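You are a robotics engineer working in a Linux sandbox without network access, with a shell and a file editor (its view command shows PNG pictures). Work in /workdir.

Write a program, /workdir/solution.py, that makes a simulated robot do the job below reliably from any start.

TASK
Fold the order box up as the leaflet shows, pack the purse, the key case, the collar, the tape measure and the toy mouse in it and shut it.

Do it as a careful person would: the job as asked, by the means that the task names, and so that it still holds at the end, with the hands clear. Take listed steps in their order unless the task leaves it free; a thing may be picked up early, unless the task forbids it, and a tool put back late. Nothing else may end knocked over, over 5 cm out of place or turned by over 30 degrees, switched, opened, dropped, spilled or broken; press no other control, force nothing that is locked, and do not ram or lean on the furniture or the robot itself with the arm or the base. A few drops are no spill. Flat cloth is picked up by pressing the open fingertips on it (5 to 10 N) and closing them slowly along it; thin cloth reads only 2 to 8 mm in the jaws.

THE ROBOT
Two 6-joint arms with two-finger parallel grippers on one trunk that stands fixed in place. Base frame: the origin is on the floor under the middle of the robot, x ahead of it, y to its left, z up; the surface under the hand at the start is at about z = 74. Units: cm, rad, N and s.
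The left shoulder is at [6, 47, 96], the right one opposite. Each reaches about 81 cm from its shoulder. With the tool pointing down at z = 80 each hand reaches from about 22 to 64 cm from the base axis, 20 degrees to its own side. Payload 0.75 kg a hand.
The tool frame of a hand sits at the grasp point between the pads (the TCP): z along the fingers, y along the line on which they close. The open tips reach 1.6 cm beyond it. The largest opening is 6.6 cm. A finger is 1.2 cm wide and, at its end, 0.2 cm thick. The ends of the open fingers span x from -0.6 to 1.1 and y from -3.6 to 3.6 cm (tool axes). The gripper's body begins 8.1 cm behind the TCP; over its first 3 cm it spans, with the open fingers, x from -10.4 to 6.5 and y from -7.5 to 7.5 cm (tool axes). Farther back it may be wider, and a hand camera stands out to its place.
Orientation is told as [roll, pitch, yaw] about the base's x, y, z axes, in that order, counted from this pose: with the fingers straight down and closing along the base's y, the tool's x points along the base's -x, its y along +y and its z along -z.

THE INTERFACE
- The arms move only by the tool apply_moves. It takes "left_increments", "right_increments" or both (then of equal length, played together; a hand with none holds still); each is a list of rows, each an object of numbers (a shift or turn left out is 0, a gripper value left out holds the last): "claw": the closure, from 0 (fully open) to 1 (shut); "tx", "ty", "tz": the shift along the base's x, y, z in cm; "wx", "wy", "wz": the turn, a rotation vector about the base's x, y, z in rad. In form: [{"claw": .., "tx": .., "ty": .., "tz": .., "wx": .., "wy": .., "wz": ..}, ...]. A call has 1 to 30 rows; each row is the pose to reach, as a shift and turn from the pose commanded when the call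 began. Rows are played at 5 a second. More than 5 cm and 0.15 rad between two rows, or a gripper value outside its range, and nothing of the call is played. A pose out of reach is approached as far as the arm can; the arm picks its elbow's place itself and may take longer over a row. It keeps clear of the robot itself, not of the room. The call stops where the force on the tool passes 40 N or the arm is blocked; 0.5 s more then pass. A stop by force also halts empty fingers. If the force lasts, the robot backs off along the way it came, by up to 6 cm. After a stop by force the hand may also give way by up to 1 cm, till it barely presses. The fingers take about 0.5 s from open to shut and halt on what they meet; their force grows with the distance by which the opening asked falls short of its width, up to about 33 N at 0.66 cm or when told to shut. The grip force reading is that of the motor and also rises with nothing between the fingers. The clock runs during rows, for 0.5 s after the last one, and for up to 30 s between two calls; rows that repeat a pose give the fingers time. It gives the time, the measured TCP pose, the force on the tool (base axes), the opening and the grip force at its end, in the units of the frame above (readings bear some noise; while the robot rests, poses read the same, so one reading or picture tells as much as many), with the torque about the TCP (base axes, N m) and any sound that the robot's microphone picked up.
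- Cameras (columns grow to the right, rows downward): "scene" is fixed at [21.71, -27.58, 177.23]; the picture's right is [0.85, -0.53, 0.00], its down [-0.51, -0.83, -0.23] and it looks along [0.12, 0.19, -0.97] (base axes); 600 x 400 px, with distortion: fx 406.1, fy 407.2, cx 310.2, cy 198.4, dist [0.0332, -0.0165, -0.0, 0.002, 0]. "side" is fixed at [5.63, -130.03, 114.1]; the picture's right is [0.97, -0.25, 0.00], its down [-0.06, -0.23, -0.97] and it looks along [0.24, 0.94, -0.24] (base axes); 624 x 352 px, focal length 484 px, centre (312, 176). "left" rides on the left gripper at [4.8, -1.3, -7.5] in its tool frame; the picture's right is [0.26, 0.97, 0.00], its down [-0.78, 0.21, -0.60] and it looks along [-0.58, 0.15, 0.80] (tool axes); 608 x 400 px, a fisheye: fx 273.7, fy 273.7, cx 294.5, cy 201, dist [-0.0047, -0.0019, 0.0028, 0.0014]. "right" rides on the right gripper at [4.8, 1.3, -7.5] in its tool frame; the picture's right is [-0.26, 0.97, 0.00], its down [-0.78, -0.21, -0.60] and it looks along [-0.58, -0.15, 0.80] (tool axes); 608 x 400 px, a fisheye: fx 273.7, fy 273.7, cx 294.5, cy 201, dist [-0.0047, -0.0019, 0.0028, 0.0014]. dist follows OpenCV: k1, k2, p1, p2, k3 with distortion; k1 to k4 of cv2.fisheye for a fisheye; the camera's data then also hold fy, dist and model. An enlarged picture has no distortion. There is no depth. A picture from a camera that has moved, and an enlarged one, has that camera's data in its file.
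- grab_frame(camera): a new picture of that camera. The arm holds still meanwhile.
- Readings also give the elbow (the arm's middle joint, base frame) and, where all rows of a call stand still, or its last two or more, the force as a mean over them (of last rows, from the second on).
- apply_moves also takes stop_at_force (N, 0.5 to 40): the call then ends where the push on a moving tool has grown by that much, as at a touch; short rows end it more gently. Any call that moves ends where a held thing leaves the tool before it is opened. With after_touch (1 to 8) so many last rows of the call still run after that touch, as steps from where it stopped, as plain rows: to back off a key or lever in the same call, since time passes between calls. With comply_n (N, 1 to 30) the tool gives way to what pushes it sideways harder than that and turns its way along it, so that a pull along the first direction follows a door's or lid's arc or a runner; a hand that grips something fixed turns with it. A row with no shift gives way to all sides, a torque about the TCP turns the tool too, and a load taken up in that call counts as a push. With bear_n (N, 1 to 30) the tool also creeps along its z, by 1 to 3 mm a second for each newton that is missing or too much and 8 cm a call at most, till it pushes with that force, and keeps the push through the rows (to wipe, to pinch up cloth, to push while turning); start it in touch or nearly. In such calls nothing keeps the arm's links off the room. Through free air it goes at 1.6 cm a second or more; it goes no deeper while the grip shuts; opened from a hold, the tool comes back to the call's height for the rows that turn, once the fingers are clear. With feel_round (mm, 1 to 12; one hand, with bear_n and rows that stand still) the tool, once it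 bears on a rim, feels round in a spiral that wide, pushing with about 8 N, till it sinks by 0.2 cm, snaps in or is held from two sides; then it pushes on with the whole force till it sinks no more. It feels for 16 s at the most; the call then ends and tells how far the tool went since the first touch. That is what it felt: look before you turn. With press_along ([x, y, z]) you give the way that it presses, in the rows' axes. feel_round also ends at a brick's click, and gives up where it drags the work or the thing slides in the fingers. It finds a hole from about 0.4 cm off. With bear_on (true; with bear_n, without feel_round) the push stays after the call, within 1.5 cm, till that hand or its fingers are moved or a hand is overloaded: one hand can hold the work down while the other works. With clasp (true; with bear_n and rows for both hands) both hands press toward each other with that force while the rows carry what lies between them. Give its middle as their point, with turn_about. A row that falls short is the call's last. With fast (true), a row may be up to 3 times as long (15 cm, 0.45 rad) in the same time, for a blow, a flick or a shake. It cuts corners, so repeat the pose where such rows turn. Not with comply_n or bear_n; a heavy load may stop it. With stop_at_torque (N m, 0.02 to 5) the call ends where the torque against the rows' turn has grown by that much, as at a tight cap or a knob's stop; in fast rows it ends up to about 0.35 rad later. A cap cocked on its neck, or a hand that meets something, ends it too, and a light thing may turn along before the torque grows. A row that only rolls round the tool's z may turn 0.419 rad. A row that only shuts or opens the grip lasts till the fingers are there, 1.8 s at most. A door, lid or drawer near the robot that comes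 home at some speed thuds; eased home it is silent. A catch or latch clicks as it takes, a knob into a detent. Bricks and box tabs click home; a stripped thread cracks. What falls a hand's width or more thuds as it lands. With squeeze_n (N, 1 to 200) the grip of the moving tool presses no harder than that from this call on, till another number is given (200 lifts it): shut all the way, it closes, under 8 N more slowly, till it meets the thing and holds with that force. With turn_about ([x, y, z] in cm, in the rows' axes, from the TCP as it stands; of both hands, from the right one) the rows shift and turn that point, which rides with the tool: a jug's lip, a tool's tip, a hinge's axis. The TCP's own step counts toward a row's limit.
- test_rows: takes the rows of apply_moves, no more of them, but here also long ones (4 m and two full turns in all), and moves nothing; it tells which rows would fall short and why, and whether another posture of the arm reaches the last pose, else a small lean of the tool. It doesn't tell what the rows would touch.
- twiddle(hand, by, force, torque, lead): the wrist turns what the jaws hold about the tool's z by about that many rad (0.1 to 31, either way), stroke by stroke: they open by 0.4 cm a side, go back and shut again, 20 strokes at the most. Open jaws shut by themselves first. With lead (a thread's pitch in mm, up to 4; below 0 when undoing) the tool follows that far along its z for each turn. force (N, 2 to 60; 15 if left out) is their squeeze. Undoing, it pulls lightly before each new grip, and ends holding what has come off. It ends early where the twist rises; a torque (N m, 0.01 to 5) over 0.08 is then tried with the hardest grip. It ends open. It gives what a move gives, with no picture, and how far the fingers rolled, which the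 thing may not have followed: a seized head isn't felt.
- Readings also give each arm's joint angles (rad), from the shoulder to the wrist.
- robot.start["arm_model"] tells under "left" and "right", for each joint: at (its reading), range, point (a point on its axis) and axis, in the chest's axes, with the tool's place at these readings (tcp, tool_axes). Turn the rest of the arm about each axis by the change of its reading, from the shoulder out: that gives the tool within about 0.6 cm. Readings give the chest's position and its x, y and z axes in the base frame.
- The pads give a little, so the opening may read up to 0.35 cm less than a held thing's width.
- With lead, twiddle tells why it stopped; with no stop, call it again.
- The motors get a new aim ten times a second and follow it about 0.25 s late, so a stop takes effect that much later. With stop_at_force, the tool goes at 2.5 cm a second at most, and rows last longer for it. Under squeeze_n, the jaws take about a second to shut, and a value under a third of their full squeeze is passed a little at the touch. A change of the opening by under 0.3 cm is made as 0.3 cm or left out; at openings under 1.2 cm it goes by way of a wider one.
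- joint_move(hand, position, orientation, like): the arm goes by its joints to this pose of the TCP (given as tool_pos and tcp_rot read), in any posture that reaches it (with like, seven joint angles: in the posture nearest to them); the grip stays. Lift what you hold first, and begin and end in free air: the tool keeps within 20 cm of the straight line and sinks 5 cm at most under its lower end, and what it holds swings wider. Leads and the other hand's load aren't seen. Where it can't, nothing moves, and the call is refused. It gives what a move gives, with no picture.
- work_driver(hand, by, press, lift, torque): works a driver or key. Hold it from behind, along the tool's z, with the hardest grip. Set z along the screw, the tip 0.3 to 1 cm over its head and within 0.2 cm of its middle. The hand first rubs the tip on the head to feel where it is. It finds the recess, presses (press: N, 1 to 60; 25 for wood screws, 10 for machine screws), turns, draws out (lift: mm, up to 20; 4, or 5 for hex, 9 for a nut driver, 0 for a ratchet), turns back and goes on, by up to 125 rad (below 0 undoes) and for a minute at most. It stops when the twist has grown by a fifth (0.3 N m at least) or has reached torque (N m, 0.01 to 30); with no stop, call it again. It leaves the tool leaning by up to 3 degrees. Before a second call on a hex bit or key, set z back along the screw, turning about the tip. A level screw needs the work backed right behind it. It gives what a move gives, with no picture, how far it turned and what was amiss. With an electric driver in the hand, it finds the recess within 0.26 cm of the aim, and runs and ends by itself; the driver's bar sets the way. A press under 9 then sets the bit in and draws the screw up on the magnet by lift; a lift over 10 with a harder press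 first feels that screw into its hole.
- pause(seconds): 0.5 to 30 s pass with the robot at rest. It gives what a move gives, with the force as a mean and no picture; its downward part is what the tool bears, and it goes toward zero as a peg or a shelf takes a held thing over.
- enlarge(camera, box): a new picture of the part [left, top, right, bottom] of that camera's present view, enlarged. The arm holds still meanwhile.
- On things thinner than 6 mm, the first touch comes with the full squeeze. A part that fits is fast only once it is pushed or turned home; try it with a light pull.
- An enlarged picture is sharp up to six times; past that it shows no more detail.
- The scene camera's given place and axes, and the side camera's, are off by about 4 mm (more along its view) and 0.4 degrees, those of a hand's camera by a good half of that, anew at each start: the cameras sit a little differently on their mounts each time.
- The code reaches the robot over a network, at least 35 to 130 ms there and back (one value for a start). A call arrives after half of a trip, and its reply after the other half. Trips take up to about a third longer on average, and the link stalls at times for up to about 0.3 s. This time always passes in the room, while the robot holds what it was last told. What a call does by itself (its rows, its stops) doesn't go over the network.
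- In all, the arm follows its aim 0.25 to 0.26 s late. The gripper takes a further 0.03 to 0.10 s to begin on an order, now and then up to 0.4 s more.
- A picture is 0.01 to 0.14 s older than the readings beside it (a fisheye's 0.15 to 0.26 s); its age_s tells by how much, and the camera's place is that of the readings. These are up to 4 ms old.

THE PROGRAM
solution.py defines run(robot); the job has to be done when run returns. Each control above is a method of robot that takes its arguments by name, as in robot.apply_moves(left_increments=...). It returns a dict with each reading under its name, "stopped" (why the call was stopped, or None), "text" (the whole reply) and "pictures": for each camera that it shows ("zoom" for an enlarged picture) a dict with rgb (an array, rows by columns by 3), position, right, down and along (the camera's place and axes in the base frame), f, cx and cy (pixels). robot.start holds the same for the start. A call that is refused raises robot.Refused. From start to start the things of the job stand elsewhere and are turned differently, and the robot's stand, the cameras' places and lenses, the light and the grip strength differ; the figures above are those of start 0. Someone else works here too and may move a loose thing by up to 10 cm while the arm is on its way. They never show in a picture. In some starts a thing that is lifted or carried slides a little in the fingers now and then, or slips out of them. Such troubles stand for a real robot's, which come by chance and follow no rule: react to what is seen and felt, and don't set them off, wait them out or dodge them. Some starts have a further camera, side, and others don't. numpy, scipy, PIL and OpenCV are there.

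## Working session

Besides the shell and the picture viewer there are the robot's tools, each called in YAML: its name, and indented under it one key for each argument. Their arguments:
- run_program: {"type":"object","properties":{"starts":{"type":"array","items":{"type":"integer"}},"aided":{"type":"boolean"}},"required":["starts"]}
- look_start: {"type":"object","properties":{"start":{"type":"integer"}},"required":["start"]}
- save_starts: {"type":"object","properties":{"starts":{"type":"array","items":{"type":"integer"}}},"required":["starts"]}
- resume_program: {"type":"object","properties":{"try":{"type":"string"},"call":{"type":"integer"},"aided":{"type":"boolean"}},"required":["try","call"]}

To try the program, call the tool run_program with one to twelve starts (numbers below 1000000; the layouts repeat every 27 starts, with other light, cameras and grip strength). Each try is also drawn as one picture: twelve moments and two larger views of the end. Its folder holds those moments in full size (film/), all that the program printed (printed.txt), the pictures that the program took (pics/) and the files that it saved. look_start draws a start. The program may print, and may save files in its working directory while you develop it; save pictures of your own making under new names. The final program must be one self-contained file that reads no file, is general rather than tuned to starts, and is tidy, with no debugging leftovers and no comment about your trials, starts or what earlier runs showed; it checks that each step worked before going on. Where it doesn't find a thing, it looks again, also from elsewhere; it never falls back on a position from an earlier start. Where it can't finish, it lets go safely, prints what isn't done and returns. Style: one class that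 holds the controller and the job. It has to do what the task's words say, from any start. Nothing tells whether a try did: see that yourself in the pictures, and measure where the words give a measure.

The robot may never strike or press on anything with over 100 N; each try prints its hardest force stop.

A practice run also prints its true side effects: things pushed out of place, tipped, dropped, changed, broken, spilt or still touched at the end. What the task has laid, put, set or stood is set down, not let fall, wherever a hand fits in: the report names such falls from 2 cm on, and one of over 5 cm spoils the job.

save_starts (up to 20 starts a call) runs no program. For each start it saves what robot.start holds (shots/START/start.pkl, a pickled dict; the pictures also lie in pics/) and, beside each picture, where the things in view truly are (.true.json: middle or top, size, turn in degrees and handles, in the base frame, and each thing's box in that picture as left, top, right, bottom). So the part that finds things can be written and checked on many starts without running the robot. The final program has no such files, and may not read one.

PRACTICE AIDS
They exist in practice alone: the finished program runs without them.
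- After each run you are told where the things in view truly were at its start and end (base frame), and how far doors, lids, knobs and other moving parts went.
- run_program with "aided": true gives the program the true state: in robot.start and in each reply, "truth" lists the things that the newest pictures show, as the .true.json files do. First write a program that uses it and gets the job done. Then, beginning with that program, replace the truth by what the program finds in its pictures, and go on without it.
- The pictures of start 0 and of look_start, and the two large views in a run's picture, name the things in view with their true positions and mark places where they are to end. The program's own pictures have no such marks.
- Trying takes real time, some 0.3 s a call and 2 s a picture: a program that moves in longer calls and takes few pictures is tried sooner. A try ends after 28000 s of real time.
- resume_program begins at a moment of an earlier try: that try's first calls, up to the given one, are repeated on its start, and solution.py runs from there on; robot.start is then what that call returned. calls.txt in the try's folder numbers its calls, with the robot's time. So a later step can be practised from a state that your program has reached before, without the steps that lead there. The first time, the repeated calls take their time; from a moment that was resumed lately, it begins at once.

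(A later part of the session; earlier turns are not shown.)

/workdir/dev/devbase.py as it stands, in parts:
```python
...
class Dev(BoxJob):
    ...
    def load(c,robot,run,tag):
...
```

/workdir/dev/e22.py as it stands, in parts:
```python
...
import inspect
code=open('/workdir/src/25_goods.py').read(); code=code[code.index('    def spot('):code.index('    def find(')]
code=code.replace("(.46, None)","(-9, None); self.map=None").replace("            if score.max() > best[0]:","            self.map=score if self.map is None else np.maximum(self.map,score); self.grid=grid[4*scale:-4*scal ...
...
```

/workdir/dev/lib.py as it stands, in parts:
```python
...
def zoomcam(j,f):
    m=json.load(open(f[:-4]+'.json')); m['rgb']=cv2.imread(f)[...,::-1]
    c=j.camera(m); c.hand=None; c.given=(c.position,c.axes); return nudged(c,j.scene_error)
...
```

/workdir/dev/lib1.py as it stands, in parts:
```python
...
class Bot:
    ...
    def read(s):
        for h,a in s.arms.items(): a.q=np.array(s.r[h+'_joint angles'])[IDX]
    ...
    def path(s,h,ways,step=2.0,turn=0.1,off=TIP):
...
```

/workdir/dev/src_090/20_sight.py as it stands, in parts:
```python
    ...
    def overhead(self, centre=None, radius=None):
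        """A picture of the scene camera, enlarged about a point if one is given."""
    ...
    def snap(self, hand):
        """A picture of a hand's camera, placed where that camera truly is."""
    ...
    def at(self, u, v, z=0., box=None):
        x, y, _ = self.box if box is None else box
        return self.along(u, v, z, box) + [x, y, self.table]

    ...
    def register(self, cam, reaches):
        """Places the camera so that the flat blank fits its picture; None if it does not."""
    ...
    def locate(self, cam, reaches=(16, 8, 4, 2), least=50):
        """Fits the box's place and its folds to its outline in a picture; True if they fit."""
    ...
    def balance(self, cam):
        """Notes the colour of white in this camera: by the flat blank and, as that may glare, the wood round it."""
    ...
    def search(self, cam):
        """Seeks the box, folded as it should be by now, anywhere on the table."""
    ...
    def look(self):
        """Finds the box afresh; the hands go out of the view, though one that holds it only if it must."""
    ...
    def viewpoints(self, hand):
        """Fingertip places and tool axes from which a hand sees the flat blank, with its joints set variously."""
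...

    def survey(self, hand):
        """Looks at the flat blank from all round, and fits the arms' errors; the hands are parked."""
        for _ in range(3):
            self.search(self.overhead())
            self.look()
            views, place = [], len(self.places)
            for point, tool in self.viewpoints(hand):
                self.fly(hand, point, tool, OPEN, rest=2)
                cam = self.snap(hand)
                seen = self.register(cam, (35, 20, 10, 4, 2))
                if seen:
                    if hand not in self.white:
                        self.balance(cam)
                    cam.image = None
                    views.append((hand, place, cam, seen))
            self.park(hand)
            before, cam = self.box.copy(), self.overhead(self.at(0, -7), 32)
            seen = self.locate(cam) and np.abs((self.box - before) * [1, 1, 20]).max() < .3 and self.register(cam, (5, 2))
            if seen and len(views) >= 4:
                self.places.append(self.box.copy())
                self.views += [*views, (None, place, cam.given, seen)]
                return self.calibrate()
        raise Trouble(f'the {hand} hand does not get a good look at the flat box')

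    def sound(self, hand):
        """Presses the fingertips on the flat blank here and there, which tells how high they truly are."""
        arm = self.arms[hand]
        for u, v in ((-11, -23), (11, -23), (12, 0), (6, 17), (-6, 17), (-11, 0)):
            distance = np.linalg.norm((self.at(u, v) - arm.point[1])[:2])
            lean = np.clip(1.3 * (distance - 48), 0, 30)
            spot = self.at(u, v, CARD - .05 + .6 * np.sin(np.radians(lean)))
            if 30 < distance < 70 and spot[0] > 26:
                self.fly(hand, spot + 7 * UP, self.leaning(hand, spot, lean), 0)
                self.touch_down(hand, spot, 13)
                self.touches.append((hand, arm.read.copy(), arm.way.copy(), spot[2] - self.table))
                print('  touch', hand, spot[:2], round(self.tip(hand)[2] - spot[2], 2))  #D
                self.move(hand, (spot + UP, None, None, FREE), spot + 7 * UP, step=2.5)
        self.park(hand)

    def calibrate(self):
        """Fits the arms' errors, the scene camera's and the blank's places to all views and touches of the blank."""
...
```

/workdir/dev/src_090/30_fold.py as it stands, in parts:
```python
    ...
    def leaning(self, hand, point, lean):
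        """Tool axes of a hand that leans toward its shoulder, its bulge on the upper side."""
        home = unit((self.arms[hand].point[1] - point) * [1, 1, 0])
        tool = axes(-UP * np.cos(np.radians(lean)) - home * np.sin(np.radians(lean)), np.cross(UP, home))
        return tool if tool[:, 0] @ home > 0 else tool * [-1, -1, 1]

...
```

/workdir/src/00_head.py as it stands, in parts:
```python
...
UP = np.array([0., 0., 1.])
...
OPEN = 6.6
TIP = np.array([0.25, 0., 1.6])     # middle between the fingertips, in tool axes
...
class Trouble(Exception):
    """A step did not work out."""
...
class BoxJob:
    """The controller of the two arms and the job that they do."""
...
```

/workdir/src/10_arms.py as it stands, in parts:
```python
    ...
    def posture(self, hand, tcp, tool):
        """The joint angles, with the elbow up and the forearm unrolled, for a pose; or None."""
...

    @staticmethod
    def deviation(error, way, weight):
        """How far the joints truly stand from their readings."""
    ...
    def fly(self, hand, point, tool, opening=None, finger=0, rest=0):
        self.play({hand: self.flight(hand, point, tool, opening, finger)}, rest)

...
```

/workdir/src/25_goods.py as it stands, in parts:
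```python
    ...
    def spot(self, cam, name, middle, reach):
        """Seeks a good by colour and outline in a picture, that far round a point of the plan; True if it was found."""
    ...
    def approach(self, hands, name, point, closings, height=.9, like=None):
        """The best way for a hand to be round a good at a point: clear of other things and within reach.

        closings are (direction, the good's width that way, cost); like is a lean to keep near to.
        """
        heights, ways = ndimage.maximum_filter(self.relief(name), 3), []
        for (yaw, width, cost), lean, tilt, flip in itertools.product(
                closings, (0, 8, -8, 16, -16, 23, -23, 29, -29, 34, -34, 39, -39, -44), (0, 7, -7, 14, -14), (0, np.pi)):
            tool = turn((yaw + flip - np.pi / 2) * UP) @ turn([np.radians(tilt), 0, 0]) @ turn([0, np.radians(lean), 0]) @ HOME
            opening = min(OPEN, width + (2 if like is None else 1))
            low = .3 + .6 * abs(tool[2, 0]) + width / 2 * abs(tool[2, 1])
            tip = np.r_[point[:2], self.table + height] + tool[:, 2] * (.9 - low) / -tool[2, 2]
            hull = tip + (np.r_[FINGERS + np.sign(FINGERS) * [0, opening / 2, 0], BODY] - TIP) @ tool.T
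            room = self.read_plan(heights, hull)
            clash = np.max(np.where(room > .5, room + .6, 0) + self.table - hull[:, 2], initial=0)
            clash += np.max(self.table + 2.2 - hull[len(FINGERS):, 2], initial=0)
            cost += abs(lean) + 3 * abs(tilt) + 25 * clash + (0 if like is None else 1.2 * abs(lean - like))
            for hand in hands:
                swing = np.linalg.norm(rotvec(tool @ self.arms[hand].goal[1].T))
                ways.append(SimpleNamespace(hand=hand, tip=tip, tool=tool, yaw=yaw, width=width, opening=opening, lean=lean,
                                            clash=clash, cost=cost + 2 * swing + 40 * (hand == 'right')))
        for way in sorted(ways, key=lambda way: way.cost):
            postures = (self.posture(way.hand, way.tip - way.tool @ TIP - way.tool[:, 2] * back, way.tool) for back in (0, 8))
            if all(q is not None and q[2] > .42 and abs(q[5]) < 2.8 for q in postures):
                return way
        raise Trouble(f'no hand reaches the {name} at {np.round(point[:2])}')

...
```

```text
truly, parts that move: order box right side turns from 90 (shut) to 0 (open) degrees: 0 at the start, 0 to 148.5 on the way, 89.5 at the end; order box right front ear turns from 90 (shut) to 0 (open) degrees: -0 at the start, -26.3 to 155 on the way, 89.6 at the end; order box front wall turns from 90 (shut) to 0 (open) degrees: -0 at the start, -0.2 to 90.5 on the way, 89.5 at the end; order box wall top turns from 90 (shut) to 0 (open) degrees: -0 at the start, -0.1 to 101.2 on the way, 87.6 at the end; order box right lid wing turns from 90 (shut) to 0 (open) degrees: 0 at the start, 0 to 156.7 on the way, 92 at the end; order box lid flap turns from 90 (shut) to 0 (open) degrees: 0 at the start, 0 to 116 on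 the way, 86.4 at the end; order box lid turns from 90 (shut) to 0 (open) degrees: 0 at the start, -5.8 to 93.6 on the way, 93.6 at the end; order box right back ear turns from 90 (shut) to 0 (open) degrees: 0 at the start, -26.2 to 154.4 on the way, 89.5 at the end

start 47: the program ran to its end; ended at 1233 s after 551 calls; force stops 0; side effects: none; picture: runs/091_start47/film.png
truly, at the start (base frame, cm): order box middle [45.4, 0.0, 74.1], turned -173.0 degrees; purse middle [52.1, 26.6, 74.9], turned 91.0 degrees; order box inside top [45.5, -0.1, 74.2], turned -173.0 degrees; key case middle [36.6, 23.7, 74.9], turned 36.0 degrees; collar middle [25.6, 13.0, 74.8], turned 126.0 degrees; tape measure middle [23.9, -6.4, 74.8], turned 127.0 degrees; toy mouse middle [65.0, 21.2, 74.9], turned 100.0 degrees; brass e type middle [36.8, 30.0, 75.1], turned -90.0 degrees; brass paw type middle [28.8, 30.0, 75.1], turned -90.0 degrees; brass s type middle [44.8, 30.0, 75.1], turned -90.0 degrees; order box inner wall middle [43.2, 16.9, 74.1], turned to -0.0 degrees (shut 90.0, open 0.0); brass h type middle [28.8, 35.5, 75.1], turned -90.0 degrees; order box wall top middle [43.6, 14.0, 74.1], turned to -0.0 degrees (shut 90.0, open 0.0); order box right front ear middle [32.3, 9.6, 74.1], turned to -0.0 degrees (shut 90.0, open 0.0); order box front wall middle [44.0, 11.1, 74.1], turned to -0.0 degrees (shut 90.0, open 0.0); order box right side middle [33.7, -1.5, 74.1], turned to 0.0 degrees (shut 90.0, open 0.0)
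truly, at the end (base frame, cm): order box middle [39.5, 4.8, 74.1], turned 180.0 degrees; purse middle [34.7, 1.7, 75.1], turned 0.0 degrees; order box inside top [39.5, 4.7, 74.2], turned 180.0 degrees; key case middle [43.8, 1.4, 75.1], turned -1.0 degrees; collar middle [34.9, 7.6, 75.0], turned 138.0 degrees; tape measure middle [43.4, 7.9, 75.0], turned 137.0 degrees; toy mouse middle [39.1, 4.8, 75.1], turned 96.0 degrees; thumb nut middle [28.8, 44.0, 74.8], turned -90.0 degrees; oil bottle middle [22.3, -63.3, 77.9], turned -90.0 degrees; end stop middle [28.8, 53.2, 74.7], turned -90.0 degrees; brass h type middle [28.8, 35.5, 75.1], turned -90.0 degrees; brass paw type middle [28.8, 30.0, 75.1], turned -90.0 degrees; type holder middle [42.8, 49.5, 76.0], turned -90.0 degrees; brass e type middle [36.8, 30.0, 75.1], turned -90.0 degrees; dubbin tin middle [22.3, -70.5, 75.4], turned -90.0 degrees; brass s type middle [44.8, 30.0, 75.1], turned -90.0 degrees
truly, parts that move: order box inner wall turns from 90 (shut) to 0 (open) degrees: -0 at the start, -0.3 to 107.3 on the way, 91.2 at the end; order box wall top turns from 90 (shut) to 0 (open) degrees: -0 at the start, -0.2 to 101.3 on the way, 88 at the end; order box right front ear turns from 90 (shut) to 0 (open) degrees: -0 at the start, -27.7 to 156.1 on the way, 89.6 at the end; order box front wall turns from 90 (shut) to 0 (open) degrees: -0 at the start, -0.2 to 90.5 on the way, 89.5 at the end; order box right side turns from 90 (shut) to 0 (open) degrees: 0 at the start, 0 to 149.9 on the way, 89.8 at the end; order box left front ear turns from 90 (shut) to 0 (open) degrees: -0 at the start, -46.7 to 152.6 on the way, 89.6 at the end; order box left side turns from 90 (shut) to 0 (open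) degrees: 0 at the start, 0 to 154.3 on the way, 89.9 at the end; order box right back ear turns from 90 (shut) to 0 (open) degrees: 0 at the start, -27.7 to 154.8 on the way, 89.5 at the end

start 52: the program ran to its end; ended at 124 s after 59 calls; force stops 0; side effects: none; picture: runs/091_start52/film.png
truly, at the start (base frame, cm): order box middle [49.9, -16.8, 74.1], turned -178.0 degrees; purse middle [44.3, 18.8, 74.9], turned -19.0 degrees; order box inside top [49.9, -17.0, 74.2], turned -178.0 degrees; key case middle [63.9, 16.6, 74.9], turned 19.0 degrees; collar middle [34.3, 2.0, 74.8], turned -112.0 degrees; tape measure middle [51.3, 10.4, 74.8], turned 132.0 degrees; toy mouse middle [61.8, 9.3, 74.9], turned 161.0 degrees; order box right front ear middle [37.8, -6.1, 74.1], turned to -0.0 degrees (shut 90.0, open 0.0); order box right side middle [38.1, -17.3, 74.1], turned to 0.0 degrees (shut 90.0, open 0.0); order box right back ear middle [38.6, -28.4, 74.1], turned to 0.0 degrees (shut 90.0, open 0.0); order box front wall middle [49.5, -5.7, 74.1], turned to -0.0 degrees (shut 90.0, open 0.0); order box wall top middle [49.4, -2.7, 74.1], turned to -0.0 degrees (shut 90.0, open 0.0); order box inner wall middle [49.3, 0.2, 74.1], turned to -0.0 degrees (shut 90.0, open 0.0); order box back wall middle [50.3, -28.0, 74.1], turned to -0.0 degrees (shut 90.0, open 0.0); order box right lid wing middle [39.9, -39.6, 74.1], turned to 0.0 degrees (shut 90.0, open 0.0); order box left front ear middle [61.3, -5.3, 74.1], turned to -0.0 degrees (shut 90.0, open 0.0)
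truly, at the end (base frame, cm): order box middle [49.4, -16.7, 74.1], turned -178.0 degrees; purse middle [44.3, 18.8, 74.9], turned -19.0 degrees; order box inside top [49.4, -16.8, 74.2], turned -178.0 degrees; key case middle [63.9, 16.6, 74.9], turned 19.0 degrees; collar middle [34.3, 2.0, 74.8], turned -112.0 degrees; tape measure middle [51.3, 10.4, 74.8], turned 132.0 degrees; toy mouse middle [61.8, 9.3, 74.9], turned 161.0 degrees; order box inner wall middle [48.9, 0.3, 74.1], turned to 0.0 degrees (shut 90.0, open 0.0); order box wall top middle [49.0, -2.6, 74.1], turned to -0.0 degrees (shut 90.0, open 0.0); order box left front ear middle [60.9, -5.2, 74.1], turned to 0.1 degrees (shut 90.0, open 0.0); order box front wall middle [49.1, -5.5, 74.1], turned to 0.0 degrees (shut 90.0, open 0.0); order box left side middle [61.2, -16.3, 74.1], turned to -0.0 degrees (shut 90.0, open 0.0); order box right front ear middle [37.3, -5.9, 74.1], turned to 0.0 degrees (shut 90.0, open 0.0); order box right side middle [37.6, -17.1, 74.1], turned to 0.0 degrees (shut 90.0, open 0.0); brass s type middle [54.8, 25.0, 75.1], turned -90.0 degrees; brass e type middle [46.8, 25.0, 75.1], turned -90.0 degrees
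truly, parts that move: order box right front ear turns from 90 (shut) to 0 (open) degrees: -0 at the start, -0 to -0 on the way, 0 at the end; order box right side turns from 90 (shut) to 0 (open) degrees: 0 at the start, 0 to 0 on the way, 0 at the end; order box right back ear turns from 90 (shut) to 0 (open) degrees: 0 at the start, 0 to 0 on the way, 0 at the end; order box front wall turns from 90 (shut) to 0 (open) degrees: -0 at the start, -0.1 to -0 on the way, 0 at the end; order box wall top turns from 90 (shut) to 0 (open) degrees: -0 at the start, -0.1 to -0 on the way, -0 at the end; order box inner wall turns from 90 (shut) to 0 (open) degrees: -0 at the start, -0 to 0.2 on the way, 0 at the end; order box back wall turns from 90 (shut) to 0 (open) degrees: -0 at the start, -0 to -0 on the way, -0 at the end; order box right lid wing turns from 90 (shut) to 0 (open) degrees: 0 at the start, 0 to 0 on the way, 0 at the end

start 53: the program ran to its end; ended at 1249 s after 568 calls; force stops 0; side effects: none; picture: runs/091_start53/film.png
truly, at the start (base frame, cm): order box middle [35.2, -14.2, 74.1], turned 177.0 degrees; purse middle [28.1, 17.0, 74.9], turned 21.0 degrees; order box inside top [35.2, -14.3, 74.2], turned 177.0 degrees; key case middle [67.6, 15.9, 74.9], turned 72.0 degrees; collar middle [28.1, 9.2, 74.8], turned -21.0 degrees; tape measure middle [39.2, 15.6, 74.8], turned -152.0 degrees; toy mouse middle [60.8, 22.6, 74.9], turned -97.0 degrees; order box front wall middle [35.8, -3.0, 74.1], turned to -0.0 degrees (shut 90.0, open 0.0); order box wall top middle [35.9, -0.1, 74.1], turned to -0.0 degrees (shut 90.0, open 0.0); order box inner wall middle [36.1, 2.8, 74.1], turned to -0.0 degrees (shut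 90.0, open 0.0); order box right front ear middle [24.0, -2.4, 74.1], turned to -0.0 degrees (shut 90.0, open 0.0); order box left front ear middle [47.5, -3.7, 74.1], turned to -0.0 degrees (shut 90.0, open 0.0); order box right side middle [23.4, -13.5, 74.1], turned to -0.0 degrees (shut 90.0, open 0.0); order box left side middle [47.0, -14.8, 74.1], turned to -0.0 degrees (shut 90.0, open 0.0); brass e type middle [36.8, 30.0, 75.1], turned -90.0 degrees; brass paw type middle [28.8, 30.0, 75.1], turned -90.0 degrees
truly, at the end (base frame, cm): order box middle [38.7, 5.7, 74.1], turned -179.0 degrees; purse middle [33.9, 2.5, 75.1], turned 1.0 degrees; order box inside top [38.7, 5.6, 74.2], turned -179.0 degrees; key case middle [42.8, 2.3, 75.1], turned 1.0 degrees; collar middle [34.2, 8.4, 75.0], turned -30.0 degrees; tape measure middle [42.6, 8.4, 75.0], turned -141.0 degrees; toy mouse middle [38.4, 5.4, 75.1], turned -85.0 degrees; thumb nut middle [28.8, 44.0, 74.8], turned -90.0 degrees; oil bottle middle [22.3, -63.3, 77.9], turned -90.0 degrees; end stop middle [28.8, 53.2, 74.7], turned -90.0 degrees; brass h type middle [28.8, 35.5, 75.1], turned -90.0 degrees; brass paw type middle [28.8, 30.0, 75.1], turned -90.0 degrees; type holder middle [42.8, 49.5, 76.0], turned -90.0 degrees; dubbin tin middle [22.3, -70.5, 75.4], turned -90.0 degrees; brass e type middle [36.8, 30.0, 75.1], turned -90.0 degrees; brass s type middle [44.8, 30.0, 75.1], turned -90.0 degrees
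truly, parts that move: order box front wall turns from 90 (shut) to 0 (open) degrees: -0 at the start, -0.2 to 90.5 on the way, 89.5 at the end; order box wall top turns from 90 (shut) to 0 (open) degrees: -0 at the start, -0.2 to 100.2 on the way, 88 at the end; order box inner wall turns from 90 (shut) to 0 (open) degrees: -0 at the start, -0.1 to 98.9 on the way, 91.3 at the end; order box right front ear turns from 90 (shut) to 0 (open) degrees: -0 at the start, -40.8 to 155.9 on the way, 89.6 at the end; order box left front ear turns from 90 (shut) to 0 (open) degrees: -0 at the start, -25.8 to 154.7 on the way, 89.6 at the end; order box right side turns from 90 (shut) to 0 (open) degrees: -0 at the start, -0 to 152.8 on the way, 89.9 at the end; order box left side turns from 90 (shut) to 0 (open) degrees: -0 at the start, -0 to 148.4 on the way, 89.5 at the end; order box back wall turns from 90 (shut) to 0 (open) degrees: -0 at the start, -0.3 to 90.5 on the way, 87.9 at the end

start 35: the program ran to its end; ended at 1372 s after 640 calls; force stops 0; side effects: none; picture: runs/091_start35/film.png
truly, at the start (base frame, cm): order box middle [35.6, -26.8, 74.1], turned -149.0 degrees; purse middle [24.8, 12.1, 74.9], turned 122.0 degrees; order box inside top [35.6, -26.9, 74.2], turned -149.0 degrees; key case middle [36.4, 0.9, 74.9], turned 31.0 degrees; collar middle [25.7, 2.5, 74.8], turned -122.0 degrees; tape measure middle [50.7, 11.5, 74.8], turned 25.0 degrees; toy mouse middle [38.0, 12.0, 74.9], turned 65.0 degrees; brass e type middle [36.8, 20.0, 75.1], turned -90.0 degrees; order box left side middle [45.7, -20.8, 74.1], turned to -0.0 degrees (shut 90.0, open 0.0); brass s type middle [44.8, 20.0, 75.1], turned -90.0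 degrees; brass paw type middle [28.8, 20.0, 75.1], turned -90.0 degrees; order box left back ear middle [51.4, -30.3, 74.1], turned to 0.0 degrees (shut 90.0, open 0.0); order box back wall middle [41.3, -36.4, 74.1], turned to -0.0 degrees (shut 90.0, open 0.0); brass h type middle [28.8, 25.5, 75.1], turned -90.0 degrees; order box left front ear middle [40.0, -11.2, 74.1], turned to -0.0 degrees (shut 90.0, open 0.0); order box front wall middle [29.9, -17.2, 74.1], turned to -0.0 degrees (shut 90.0, open 0.0)
truly, at the end (base frame, cm): order box middle [38.0, 5.8, 74.1], turned -179.0 degrees; purse middle [33.3, 2.8, 75.1], turned -178.0 degrees; order box inside top [38.0, 5.7, 74.2], turned -179.0 degrees; key case middle [42.7, 2.9, 75.1], turned 1.0 degrees; collar middle [33.3, 8.8, 75.0], turned -128.0 degrees; tape measure middle [42.3, 8.8, 75.0], turned 75.0 degrees; toy mouse middle [37.6, 6.2, 75.1], turned 93.0 degrees; end stop middle [28.8, 43.2, 74.7], turned -90.0 degrees; thumb nut middle [28.8, 34.0, 74.8], turned -90.0 degrees; type holder middle [42.8, 39.5, 76.0], turned -90.0 degrees; oil bottle middle [22.3, -73.3, 77.9], turned -90.0 degrees; brass h type middle [28.8, 25.5, 75.1], turned -90.0 degrees; brass paw type middle [28.8, 20.0, 75.1], turned -90.0 degrees; brass e type middle [36.8, 20.0, 75.1], turned -90.0 degrees; dubbin tin middle [22.3, -80.5, 75.4], turned -90.0 degrees; order box wall top middle [37.8, 14.1, 79.5], turned to 87.2 degrees (shut 90.0, open 0.0)
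truly, parts that move: order box left side turns from 90 (shut) to 0 (open) degrees: -0 at the start, -0 to 150.4 on the way, 89.8 at the end; order box left back ear turns from 90 (shut) to 0 (open) degrees: 0 at the start, -28.4 to 153.6 on the way, 89.5 at the end; order box back wall turns from 90 (shut) to 0 (open) degrees: -0 at the start, -0.2 to 90.5 on the way, 87.9 at the end; order box left front ear turns from 90 (shut) to 0 (open) degrees: -0 at the start, -28.5 to 153.1 on the way, 89.6 at the end; order box front wall turns from 90 (shut) to 0 (open) degrees: -0 at the start, -0.1 to 90.5 on the way, 89.5 at the end; order box right back ear turns from 90 (shut) to 0 (open) degrees: 0 at the start, -29 to 155.9 on the way, 89.6 at the end; order box right lid wing turns from 90 (shut) to 0 (open) degrees: 0 at the start, 0 to 154.3 on the way, 89.8 at the end; order box right side turns from 90 (shut) to 0 (open) degrees: -0 at the start, -0 to 150.5 on the way, 89.8 at the end

start 30: the program ran to its end; ended at 101 s after 51 calls; force stops 0; side effects: none; picture: runs/091_start30/film.png
truly, at the start (base frame, cm): order box middle [45.4, -16.3, 74.1], turned 158.0 degrees; purse middle [25.3, -0.6, 74.9], turned -91.0 degrees; order box inside top [45.4, -16.4, 74.2], turned 158.0 degrees; key case middle [36.3, 4.8, 74.9], turned -8.0 degrees; collar middle [40.8, 20.3, 74.8], turned -110.0 degrees; tape measure middle [42.3, 12.5, 74.8], turned 33.0 degrees; toy mouse middle [51.5, 21.5, 74.9], turned -121.0 degrees; brass e type middle [36.8, 30.0, 75.1], turned -90.0 degrees; order box right side middle [34.5, -11.9, 74.1], turned to -0.0 degrees (shut 90.0, open 0.0); brass paw type middle [28.8, 30.0, 75.1], turned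 -90.0 degrees; brass s type middle [44.8, 30.0, 75.1], turned -90.0 degrees; order box right back ear middle [30.4, -22.2, 74.1], turned to 0.0 degrees (shut 90.0, open 0.0); brass h type middle [28.8, 35.5, 75.1], turned -90.0 degrees; order box right front ear middle [38.6, -1.6, 74.1], turned to -0.0 degrees (shut 90.0, open 0.0); order box back wall middle [41.3, -26.7, 74.1], turned to -0.0 degrees (shut 90.0, open 0.0); order box front wall middle [49.6, -5.9, 74.1], turned to -0.0 degrees (shut 90.0, open 0.0)
truly, at the end (base frame, cm): order box middle [45.4, -16.3, 74.1], turned 158.0 degrees; purse middle [25.3, -0.6, 74.9], turned -91.0 degrees; order box inside top [45.4, -16.4, 74.2], turned 158.0 degrees; key case middle [36.3, 4.8, 74.9], turned -8.0 degrees; collar middle [40.8, 20.3, 74.8], turned -110.0 degrees; tape measure middle [42.3, 12.5, 74.8], turned 33.0 degrees; toy mouse middle [51.5, 21.5, 74.9], turned -121.0 degrees; oil bottle middle [22.3, -63.3, 77.9], turned -90.0 degrees; thumb nut middle [28.8, 44.0, 74.8], turned -90.0 degrees; end stop middle [28.8, 53.2, 74.7], turned -90.0 degrees; brass h type middle [28.8, 35.5, 75.1], turned -90.0 degrees; order box lid flap middle [33.4, -46.3, 74.1], turned to 0.0 degrees (shut 90.0, open 0.0); brass paw type middle [28.8, 30.0, 75.1], turned -90.0 degrees; type holder middle [42.8, 49.5, 76.0], turned -90.0 degrees; dubbin tin middle [22.3, -70.5, 75.4], turned -90.0 degrees; brass e type middle [36.8, 30.0, 75.1], turned -90.0 degrees
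truly, parts that move: order box right side turns from 90 (shut) to 0 (open) degrees: -0 at the start, -0 to -0 on the way, -0 at the end; order box right back ear turns from 90 (shut) to 0 (open) degrees: 0 at the start, 0 to 0 on the way, 0 at the end; order box right front ear turns from 90 (shut) to 0 (open) degrees: -0 at the start, -0 to -0 on the way, -0 at the end; order box back wall turns from 90 (shut) to 0 (open) degrees: -0 at the start, -0 to -0 on the way, -0 at the end; order box front wall turns from 90 (shut) to 0 (open) degrees: -0 at the start, -0 to -0 on the way, -0 at the end; order box lid flap turns from 90 (shut) to 0 (open) degrees: 0 at the start, 0 to 0 on the way, 0 at the end; order box inner wall turns from 90 (shut) to 0 (open) degrees: -0 at the start, -0 to -0 on the way, -0 at the end; order box wall top turns from 90 (shut) to 0 (open) degrees: -0 at the start, -0 to -0 on the way, -0 at the end
```

```bash
cd /workdir; for s in 52 30; do echo "## $s"; cat runs/091_start$s/log.txt | cut -c1-220; done; for f in runs/091_start*/log.txt; do echo "## $f"; grep -n "Trying\|FAILED\|NOTE\|  lid\|clicks" $f | grep -v "held thing left.*now the measured one'\]$" | cut -c1-220; done
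```

```text
## 52
== prepare
look 5 t6 [ 50.22 -17.05   1.82] err [0. 0.] -0.2 q343/346
  calibrated 74.05 [] [ 0.37  0.03 -0.26] [ 0. -0. -0.]
look 21 t37 [ 50.34 -16.49   1.98] err [0.12 0.56] -0.0 q349/349
  calibrated 74.17 [] [ 0.36  0.01 -0.31] [ 0.1  -0.12 -0.17]
  touch left [55.67  0.64] 0.2
  touch left [43.68  0.21] 0.23
  touch right [ 40.12 -39.94] -0.1
  touch right [ 62.11 -39.15] -0.11
  touch right [ 62.28 -16.13] -0.13
FAILED prepare the right hand does not reach [55.3  0.3 76.6]
## 30
== prepare
look 5 t6 [ 45.53 -16.82 -21.9 ] err [0. 0.] 0.1 q176/277
look 21 t37 [ 45.52 -16.81 -21.9 ] err [-0.01  0.01] 0.1 q173/280
look 37 t69 [ 45.52 -16.81 -21.9 ] err [-0.01  0.01] 0.1 q173/279
FAILED prepare the left hand does not get a good look at the flat box
## runs/091_start29/log.txt
102:NOTE 392 ['heard: click, click']
106:  clicks 2
186:  lid [ 98  88  89  90 101 100  92  83 100 101 101  99 100  92  85  42  44  45  43  43] 7.999999999999998
## runs/091_start30/log.txt
5:FAILED prepare the left hand does not get a good look at the flat box
## runs/091_start31/log.txt
87:NOTE 366 ['heard: click, click']
91:  clicks 2
170:  lid [98 99 96 89 91 91 99 99 93 83 96 98 98 98 97 90 85 50 50 52] 8.799999999999999
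## runs/091_start34/log.txt
103:NOTE 421 ['heard: click, click']
107:  clicks 2
186:  lid [ 99  95  95  94  99 100  99  92  97  99  99 100  99  99  97  70  49  52  52  50] 7.999999999999998
## runs/091_start35/log.txt
110:NOTE 455 ['heard: click, click']
114:  clicks 2
188:  lid [103 101  96  92  89  96 103 102  93  89 103 102 102 100  99  90  75  43  47  46] 8.399999999999999
## runs/091_start36/log.txt
55:NOTE 233 ['stopped in row 7 (right hand): the force on the tool passed its limit at 40 N (the readings are from after the stop); the commanded pose is now the measured one']
56:Trying again, as a move was stopped: stopped in row 7 (right hand): the force on the tool passed its limit at 40 N (the readings are from after the stop); the commanded pose is now the measured one.
106:NOTE 432 ['heard: click, click']
110:  clicks 2
184:  lid [108 109 106  98  98  94 104 109 105  90  98 107 106 106 105 101  93  65  50  54] 8.799999999999999
## runs/091_start40/log.txt
114:NOTE 482 ['heard: click, click']
118:  clicks 2
192:  lid [92 93 89 84 84 87 94 93 86 83 93 93 94 92 92 86 82 47 47 49] 8.799999999999999
## runs/091_start43/log.txt
31:NOTE 99 ["left hand out of reach, approached as far as the arm can: row 2 (row 2: the arm can't take that pose from this posture; short by 0.7 cm and 0.017 rad)"]
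90:NOTE 362 ['heard: click, click']
94:  clicks 2
168:  lid [104 104 104  99  92  85  98 105 102  86  93 104 103 104 102  97  90  72  48  51] 8.799999999999999
## runs/091_start46/log.txt
106:NOTE 421 ['heard: click, click']
110:  clicks 2
155:Trying again, as the purse is not in the fingers.
169:Trying again, as a move was stopped: stopped in row 4 (left hand): the held thing left the tool; the commanded pose is now the measured one.
197:  lid [86 87 85 78 76 76 86 86 79 73 86 85 86 84 84 75 66 36 39 39] 8.799999999999999
## runs/091_start47/log.txt
90:NOTE 359 ["left hand out of reach, approached as far as the arm can: row 1 (row 1: the arm can't take that pose from this posture; short by 0.0 cm and 0.052 rad)"]
91:NOTE 364 ['heard: click, click']
95:  clicks 2
169:  lid [ 99  98  95  86  83  93 100  96  84  86  99  97  98  96  93  87  58  47  51  49] 8.399999999999999
## runs/091_start52/log.txt
11:FAILED prepare the right hand does not reach [55.3  0.3 76.6]
## runs/091_start53/log.txt
92:NOTE 360 ['heard: click, click']
96:  clicks 2
136:Trying again, as a move was stopped: stopped in row 8 (left hand): the held thing left the tool; the commanded pose is now the measured one.
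178:  lid [101  98  90  91  87  98 101  96  87  96 100 100  99  98  91  87  56  47  50  49] 8.399999999999999
```

```bash
cd /workdir; ls runs/091_start30/pics/*.png | head -20 | xargs -n1 basename | tr '\n' ' '; cat dev/mont.py; python3 dev/mont.py 091_start30 3 0.8 0:15
```

```text
000_left.png 000_right.png 000_scene.png 000_side.png 005_scene.png 006_zoom.png 009_left.png 011_left.png 014_left.png 016_left.png 019_left.png 021_left.png 024_zoom.png 025_scene.png 026_zoom.png 029_left.png 031_left.png 034_left.png 036_left.png 039_left.png #!/usr/bin/env python3
# mont.py run [cols] [scale] [selection...]  -> dev/v.png
import sys,glob,cv2,numpy as np,os
run=sorted(glob.glob(f'/workdir/runs/*{sys.argv[1]}_*'))[-1] if not os.path.isdir(sys.argv[1]) else sys.argv[1]
cols=int(sys.argv[2]); sc=float(sys.argv[3])
fs=[f for f in sorted(glob.glob(run+'/pics/*.png'),key=lambda f:int(os.path.basename(f).split('_')[0])) if not os.path.basename(f).startswith('000')]
sel=sys.argv[4:]
if sel:
    out=[]
    for s in sel:
        if ':' in s:
            a=[int(x) if x else None for x in s.split(':')]; out+=fs[slice(*a)]
        elif s.lstrip('-').isdigit(): out.append(fs[int(s)])
        else: out+=sorted(glob.glob(run+'/'+s))
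    fs=out
W,H=int(610*sc),int(400*sc); ims=[]
for f in fs:
    im=cv2.imread(f); k=min(W/im.shape[1],H/im.shape[0]); im=cv2.resize(im,None,fx=k,fy=k,interpolation=cv2.INTER_AREA)
    t=np.zeros((H,W,3),np.uint8); t[:im.shape[0],:im.shape[1]]=im[:H,:W]
    cv2.putText(t,os.path.basename(f)[:-4],(3,14),0,0.45,(0,0,255),1); ims.append(t)
while len(ims)%cols: ims.append(np.zeros((H,W,3),np.uint8))
cv2.imwrite('/workdir/dev/v.png',np.vstack([np.hstack(ims[i:i+cols]) for i in range(0,len(ims),cols)]))
print(run,len(fs))Traceback (most recent call last):
  File "/workdir/dev/mont.py", line 4, in <module>
    run=sorted(glob.glob(f'/workdir/runs/*{sys.argv[1]}_*'))[-1] if not os.path.isdir(sys.argv[1]) else sys.argv[1]
        ~~~~~~~~~~~~~~~~~~~~~~~~~~~~~~~~~~~~~~~~~~~~~~~~~~~~^^^^
IndexError: list index out of range
```

View /workdir/dev/v.png

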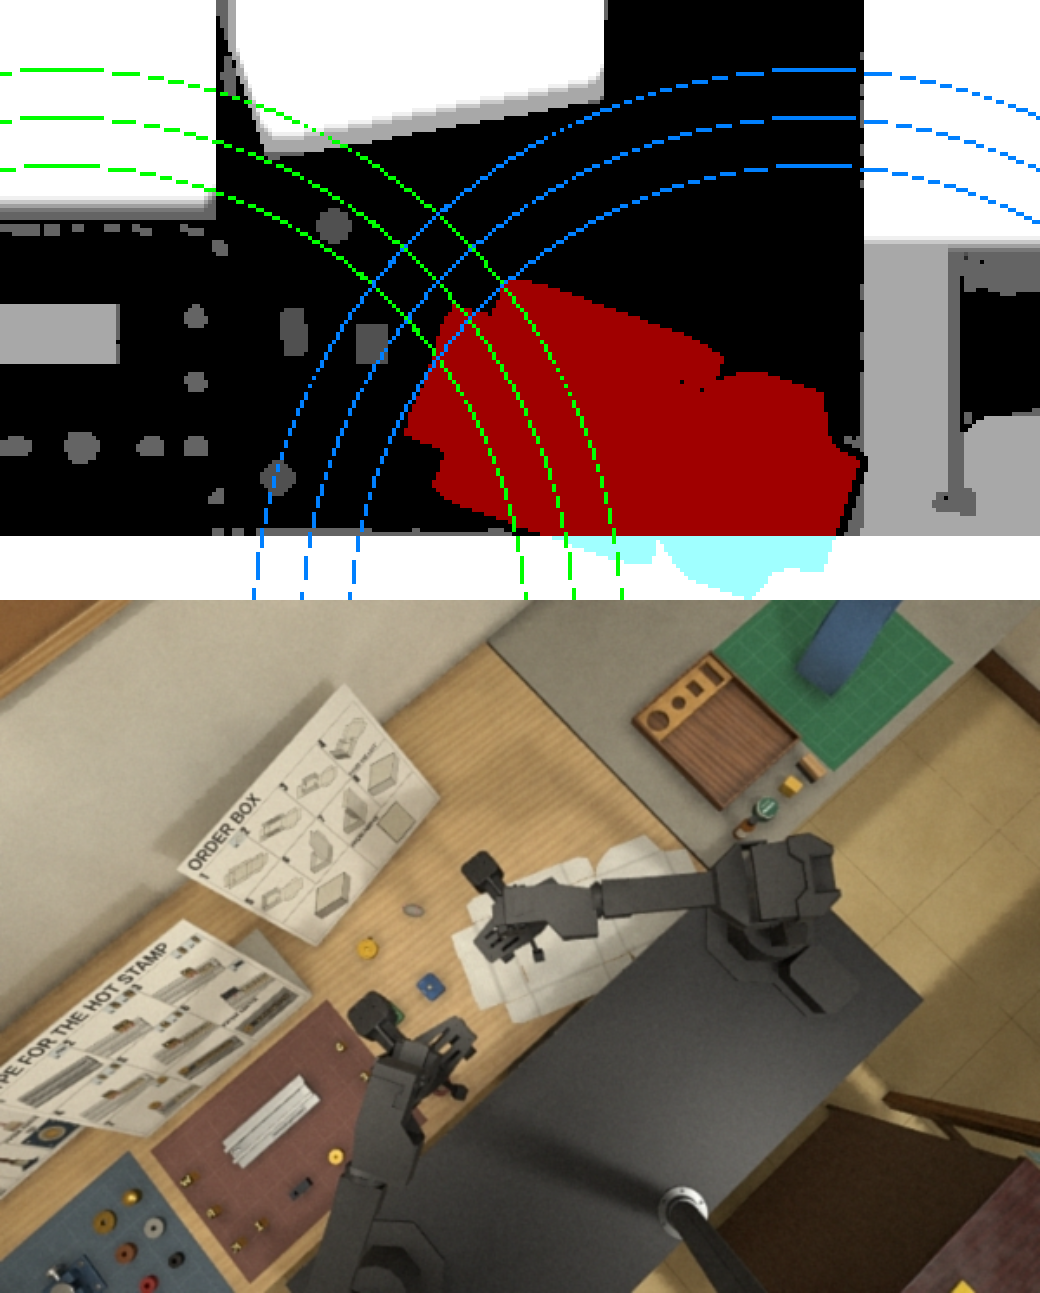

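```bash
cd /workdir; python3 dev/mont.py runs/091_start30 3 0.8 0:9
```

```text
runs/091_start30 9
```

View /workdir/dev/v.png

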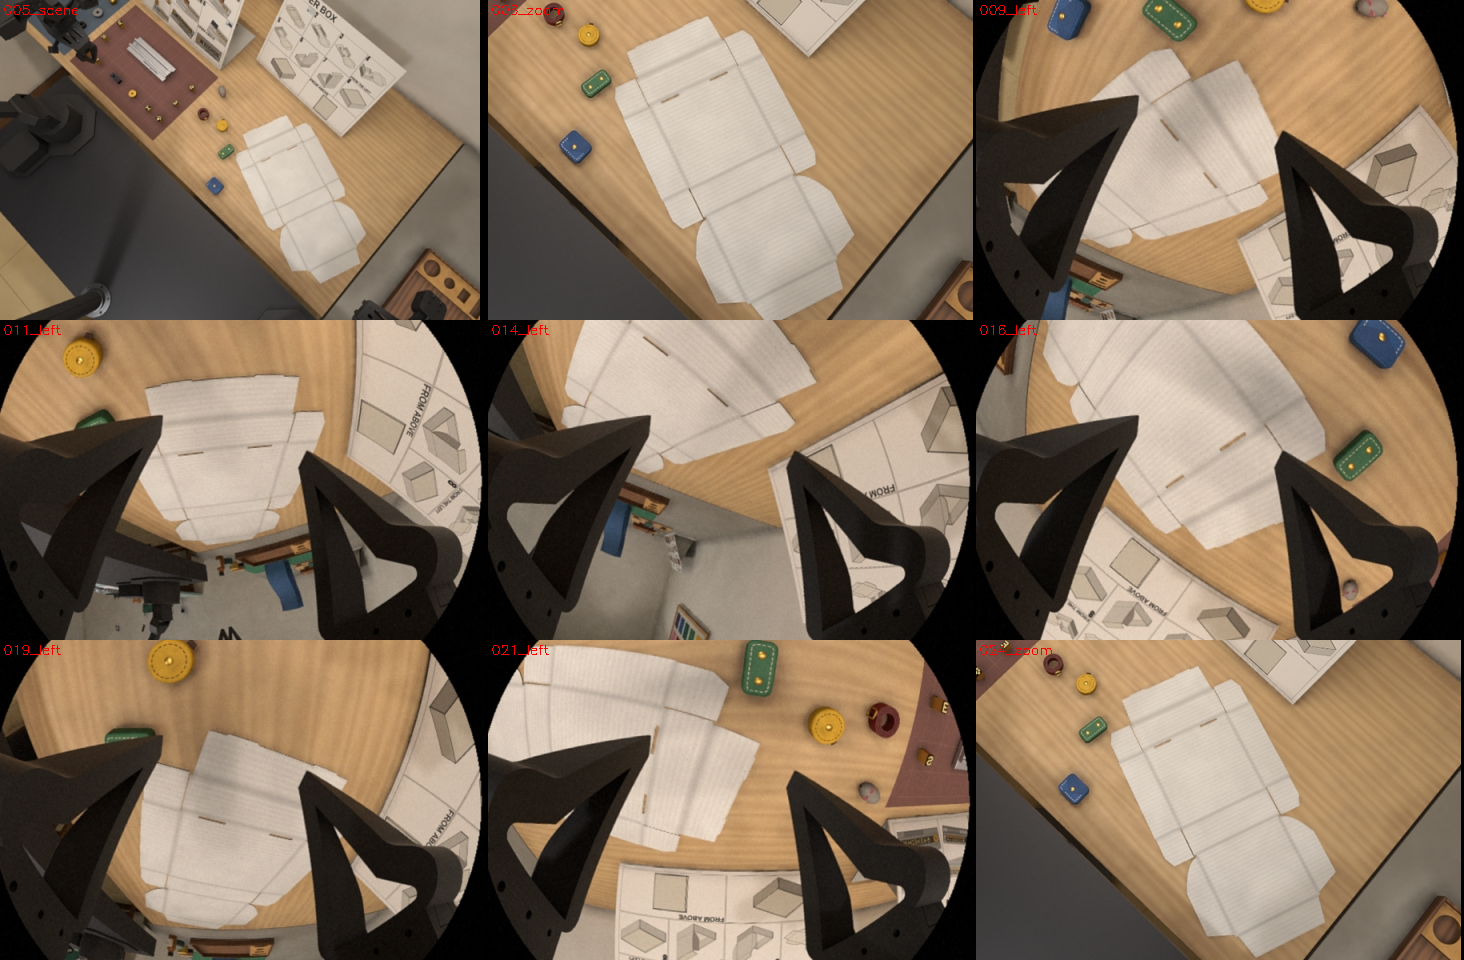

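```bash
cd /workdir; python3 - <<'E'
def sub(f,a,b):
    s=open(f).read(); assert s.count(a)==1,(f,a,s.count(a)); open(f,'w').write(s.replace(a,b))
S='src/20_sight.py'
s=open(S).read()
a=s.index("    def survey(self, hand):"); b=s.index("    def sound(self, hand):")
s=s[:a]+'''    def survey(self, hand):
        """Looks at the flat blank from overhead and from all round, and fits the errors; the hands are parked."""
        for attempt in range(4):
            self.search(self.overhead())
            cam, place, views = self.overhead(self.at(0, -7), 33 + 2 * attempt), len(self.places), []
            seen = self.register(cam, (16, 8, 4, 2))
            if not seen:
                continue
            self.places.append(self.box.copy())
            self.views.append((None, place, cam.given, seen))
            self.calibrate()
            for point, tool in self.viewpoints(hand):
                self.fly(hand, point + attempt * UP, tool, OPEN, rest=2)
                cam = self.snap(hand)
                seen = self.register(cam, (35, 20, 10, 4, 2))
                if seen:
                    if hand not in self.white:
                        self.balance(cam)
                    cam.image = None
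                    views.append((hand, place, cam, seen))
            self.look()
            print('  views', hand, len(views), self.box - self.places[place])  #D
            if len(views) >= 4 - attempt // 2 and np.abs((self.box - self.places[place]) * [1, 1, 20]).max() < .3:
                self.views += views
                return self.calibrate()
        raise Trouble(f'the {hand} hand does not get a good look at the flat box')

'''+s[b:]
open(S,'w').write(s)
sub(S,'''            if 30 < distance < 70 and spot[0] > 26:
                self.fly(hand, spot + 7 * UP, self.leaning(hand, spot, lean), 0)
''','''            tool = self.leaning(hand, spot, lean)
            if distance > 30 and spot[0] > 26 and self.reaches(hand, spot, tool):
                self.fly(hand, spot + 7 * UP, tool, 0)
''')
sub('src/10_arms.py','''    @staticmethod
    def deviation(''','''    def reaches(self, hand, point, tool):
        """Whether the fingertips come to a point with some bend of the elbow and roll of the wrist to spare."""
        postures = (self.posture(hand, point - tool @ TIP - tool[:, 2] * back, tool) for back in (0, 8))
        return all(q is not None and q[2] > .42 and abs(q[5]) < 2.8 for q in postures)

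    @staticmethod
    def deviation(''')
sub('src/25_goods.py','''            postures = (self.posture(way.hand, way.tip - way.tool @ TIP - way.tool[:, 2] * back, way.tool) for back in (0, 8))
            if all(q is not None and q[2] > .42 and abs(q[5]) < 2.8 for q in postures):
''','''            if self.reaches(way.hand, way.tip, way.tool):
''')
E
cat > dev/e32.py <<'E'
exec(open('/workdir/dev/lib.py').read())
import time,io,contextlib
class R:
    start=pickle.load(open('/workdir/shots/3/start.pkl','rb')); Refused=RuntimeError
for run in sorted(glob.glob('/workdir/runs/09[01]_*')):
    j=BoxJob(R())
    fs=sorted(glob.glob(run+'/pics/00[1-9]*.png'))
    sc=zoomcam(j,[f for f in fs if 'scene' in f][0]); z=[f for f in fs if 'zoom' in f][0]
    j.search(sc); b0=j.box.copy(); cam=zoomcam(j,z)
    ok=j.locate(cam); q0=j.quality[:2]; j.box=b0
    t=time.time()
    seen=j.register(cam,(16,8,4,2))
    if not seen: print(run,'NOT SEEN'); continue
    j.places.append(j.box.copy()); j.views.append((None,0,cam.given,seen))
    with contextlib.redirect_stdout(io.StringIO()): j.calibrate()
    b1=j.box.copy(); ok2=j.locate(zoomcam(j,z))
    print(os.path.basename(run),ok,q0,'->',ok2,j.quality[:2],(j.box-b1)*[1,1,20],j.scene_error*[1,1,1,57,57,57],round(j.table,2),round(time.time()-t,1))
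E
python3 dev/e32.py
```

```text
090_start1 True (np.int64(348), np.int64(304)) -> True (np.int64(348), np.int64(348)) [-0.  0. -0.] [-0.    0.   -0.53  0.   -0.31  0.  ] 74.18 0.3
090_start10 True (np.int64(341), np.int64(330)) -> True (np.int64(338), np.int64(338)) [-0.  0. -0.] [-0.01 -0.01  0.2   0.34 -0.49 -0.  ] 73.93 0.3
090_start12 True (np.int64(348), np.int64(348)) -> True (np.int64(348), np.int64(348)) [-0.  0. -0.] [ 0.    0.    0.01 -0.09  0.04  0.  ] 74.0 0.3
090_start14 True (np.int64(335), np.int64(335)) -> True (np.int64(336), np.int64(336)) [-0.  0. -0.] [-0.   -0.   -0.15 -0.03 -0.03  0.  ] 74.05 0.3
090_start17 True (np.int64(326), np.int64(325)) -> True (np.int64(329), np.int64(328)) [-0.  0. -0.] [-0.01  0.01 -0.18 -0.21 -0.25  0.  ] 74.06 0.3
090_start18 False (np.int64(337), np.int64(199)) -> True (np.int64(339), np.int64(339)) [-0.  0. -0.] [ 0.01 -0.   -0.46  0.04  0.24 -0.  ] 74.15 0.3
090_start22 True (np.int64(281), np.int64(281)) -> True (np.int64(282), np.int64(281)) [ 0.  0. -0.] [ 0.01 -0.01 -0.07  0.55  0.38 -0.  ] 74.03 0.3
090_start23 True (np.int64(345), np.int64(345)) -> True (np.int64(345), np.int64(345)) [-0.  0. -0.] [-0.   -0.    0.11  0.21 -0.1  -0.  ] 73.96 0.3
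090_start5 True (np.int64(348), np.int64(348)) -> True (np.int64(346), np.int64(346)) [-0.  0.  0.] [ 0.01 -0.01  0.42  0.41  0.34  0.  ] 73.86 0.3
090_start6 True (np.int64(347), np.int64(346)) -> True (np.int64(346), np.int64(346)) [ 0.  0. -0.] [-0.   -0.    0.22  0.17 -0.28 -0.  ] 73.92 0.3
090_start7 True (np.int64(251), np.int64(251)) -> True (np.int64(253), np.int64(252)) [-0.  0. -0.] [-0.01  0.   -0.05 -0.12 -0.44  0.  ] 74.02 0.3
090_start9 True (np.int64(195), np.int64(151)) -> True (np.int64(253), np.int64(253)) [-0. -0.  0.] [ 0.01 -0.01 -0.5   0.72  0.4   0.  ] 74.17 0.3
091_start29 True (np.int64(262), np.int64(262)) -> True (np.int64(263), np.int64(263)) [-0.  0. -0.] [-0.    0.   -0.07  0.   -0.04  0.  ] 74.02 0.3
091_start30 True (np.int64(277), np.int64(176)) -> True (np.int64(338), np.int64(338)) [-0.  0. -0.] [-0.   -0.01 -0.78  0.29 -0.31 -0.  ] 74.24 0.3
091_start31 True (np.int64(346), np.int64(346)) -> True (np.int64(345), np.int64(345)) [ 0.  0. -0.] [ 0.   -0.01  0.55  0.53  0.17 -0.  ] 73.82 0.3
091_start34 True (np.int64(278), np.int64(277)) -> True (np.int64(277), np.int64(276)) [ 0.  0. -0.] [-0.   -0.01 -0.08  0.39 -0.21 -0.  ] 74.03 0.3
091_start35 True (np.int64(317), np.int64(218)) -> True (np.int64(318), np.int64(318)) [-0.  0. -0.] [ 0.01  0.   -0.43 -0.12  0.29  0.  ] 74.15 0.3
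091_start36 True (np.int64(224), np.int64(199)) -> True (np.int64(236), np.int64(236)) [ 0.  0. -0.] [-0.   -0.    0.46  0.24 -0.34 -0.  ] 73.85 0.3
091_start40 True (np.int64(324), np.int64(320)) -> True (np.int64(323), np.int64(323)) [ 0.  0. -0.] [ 0.01 -0.01 -0.2   0.18  0.2  -0.  ] 74.07 0.3
091_start43 True (np.int64(334), np.int64(333)) -> True (np.int64(335), np.int64(334)) [-0.  0. -0.] [-0.   -0.01 -0.05  0.48 -0.12 -0.  ] 74.02 0.3
091_start46 True (np.int64(304), np.int64(238)) -> True (np.int64(337), np.int64(336)) [-0.  0. -0.] [ 0.    0.01 -0.53 -0.31  0.01  0.  ] 74.18 0.3
091_start47 True (np.int64(347), np.int64(341)) -> True (np.int64(346), np.int64(346)) [-0.  0. -0.] [-0.01 -0.    0.24  0.28 -0.23 -0.  ] 73.92 0.3
091_start52 True (np.int64(346), np.int64(343)) -> True (np.int64(348), np.int64(348)) [-0.  0. -0.] [-0.   -0.    0.31  0.14 -0.04 -0.  ] 73.89 0.3
091_start53 True (np.int64(320), np.int64(277)) -> True (np.int64(322), np.int64(322)) [ 0. -0. -0.] [ 0.   -0.   -0.35  0.31  0.18 -0.  ] 74.12 0.3
```

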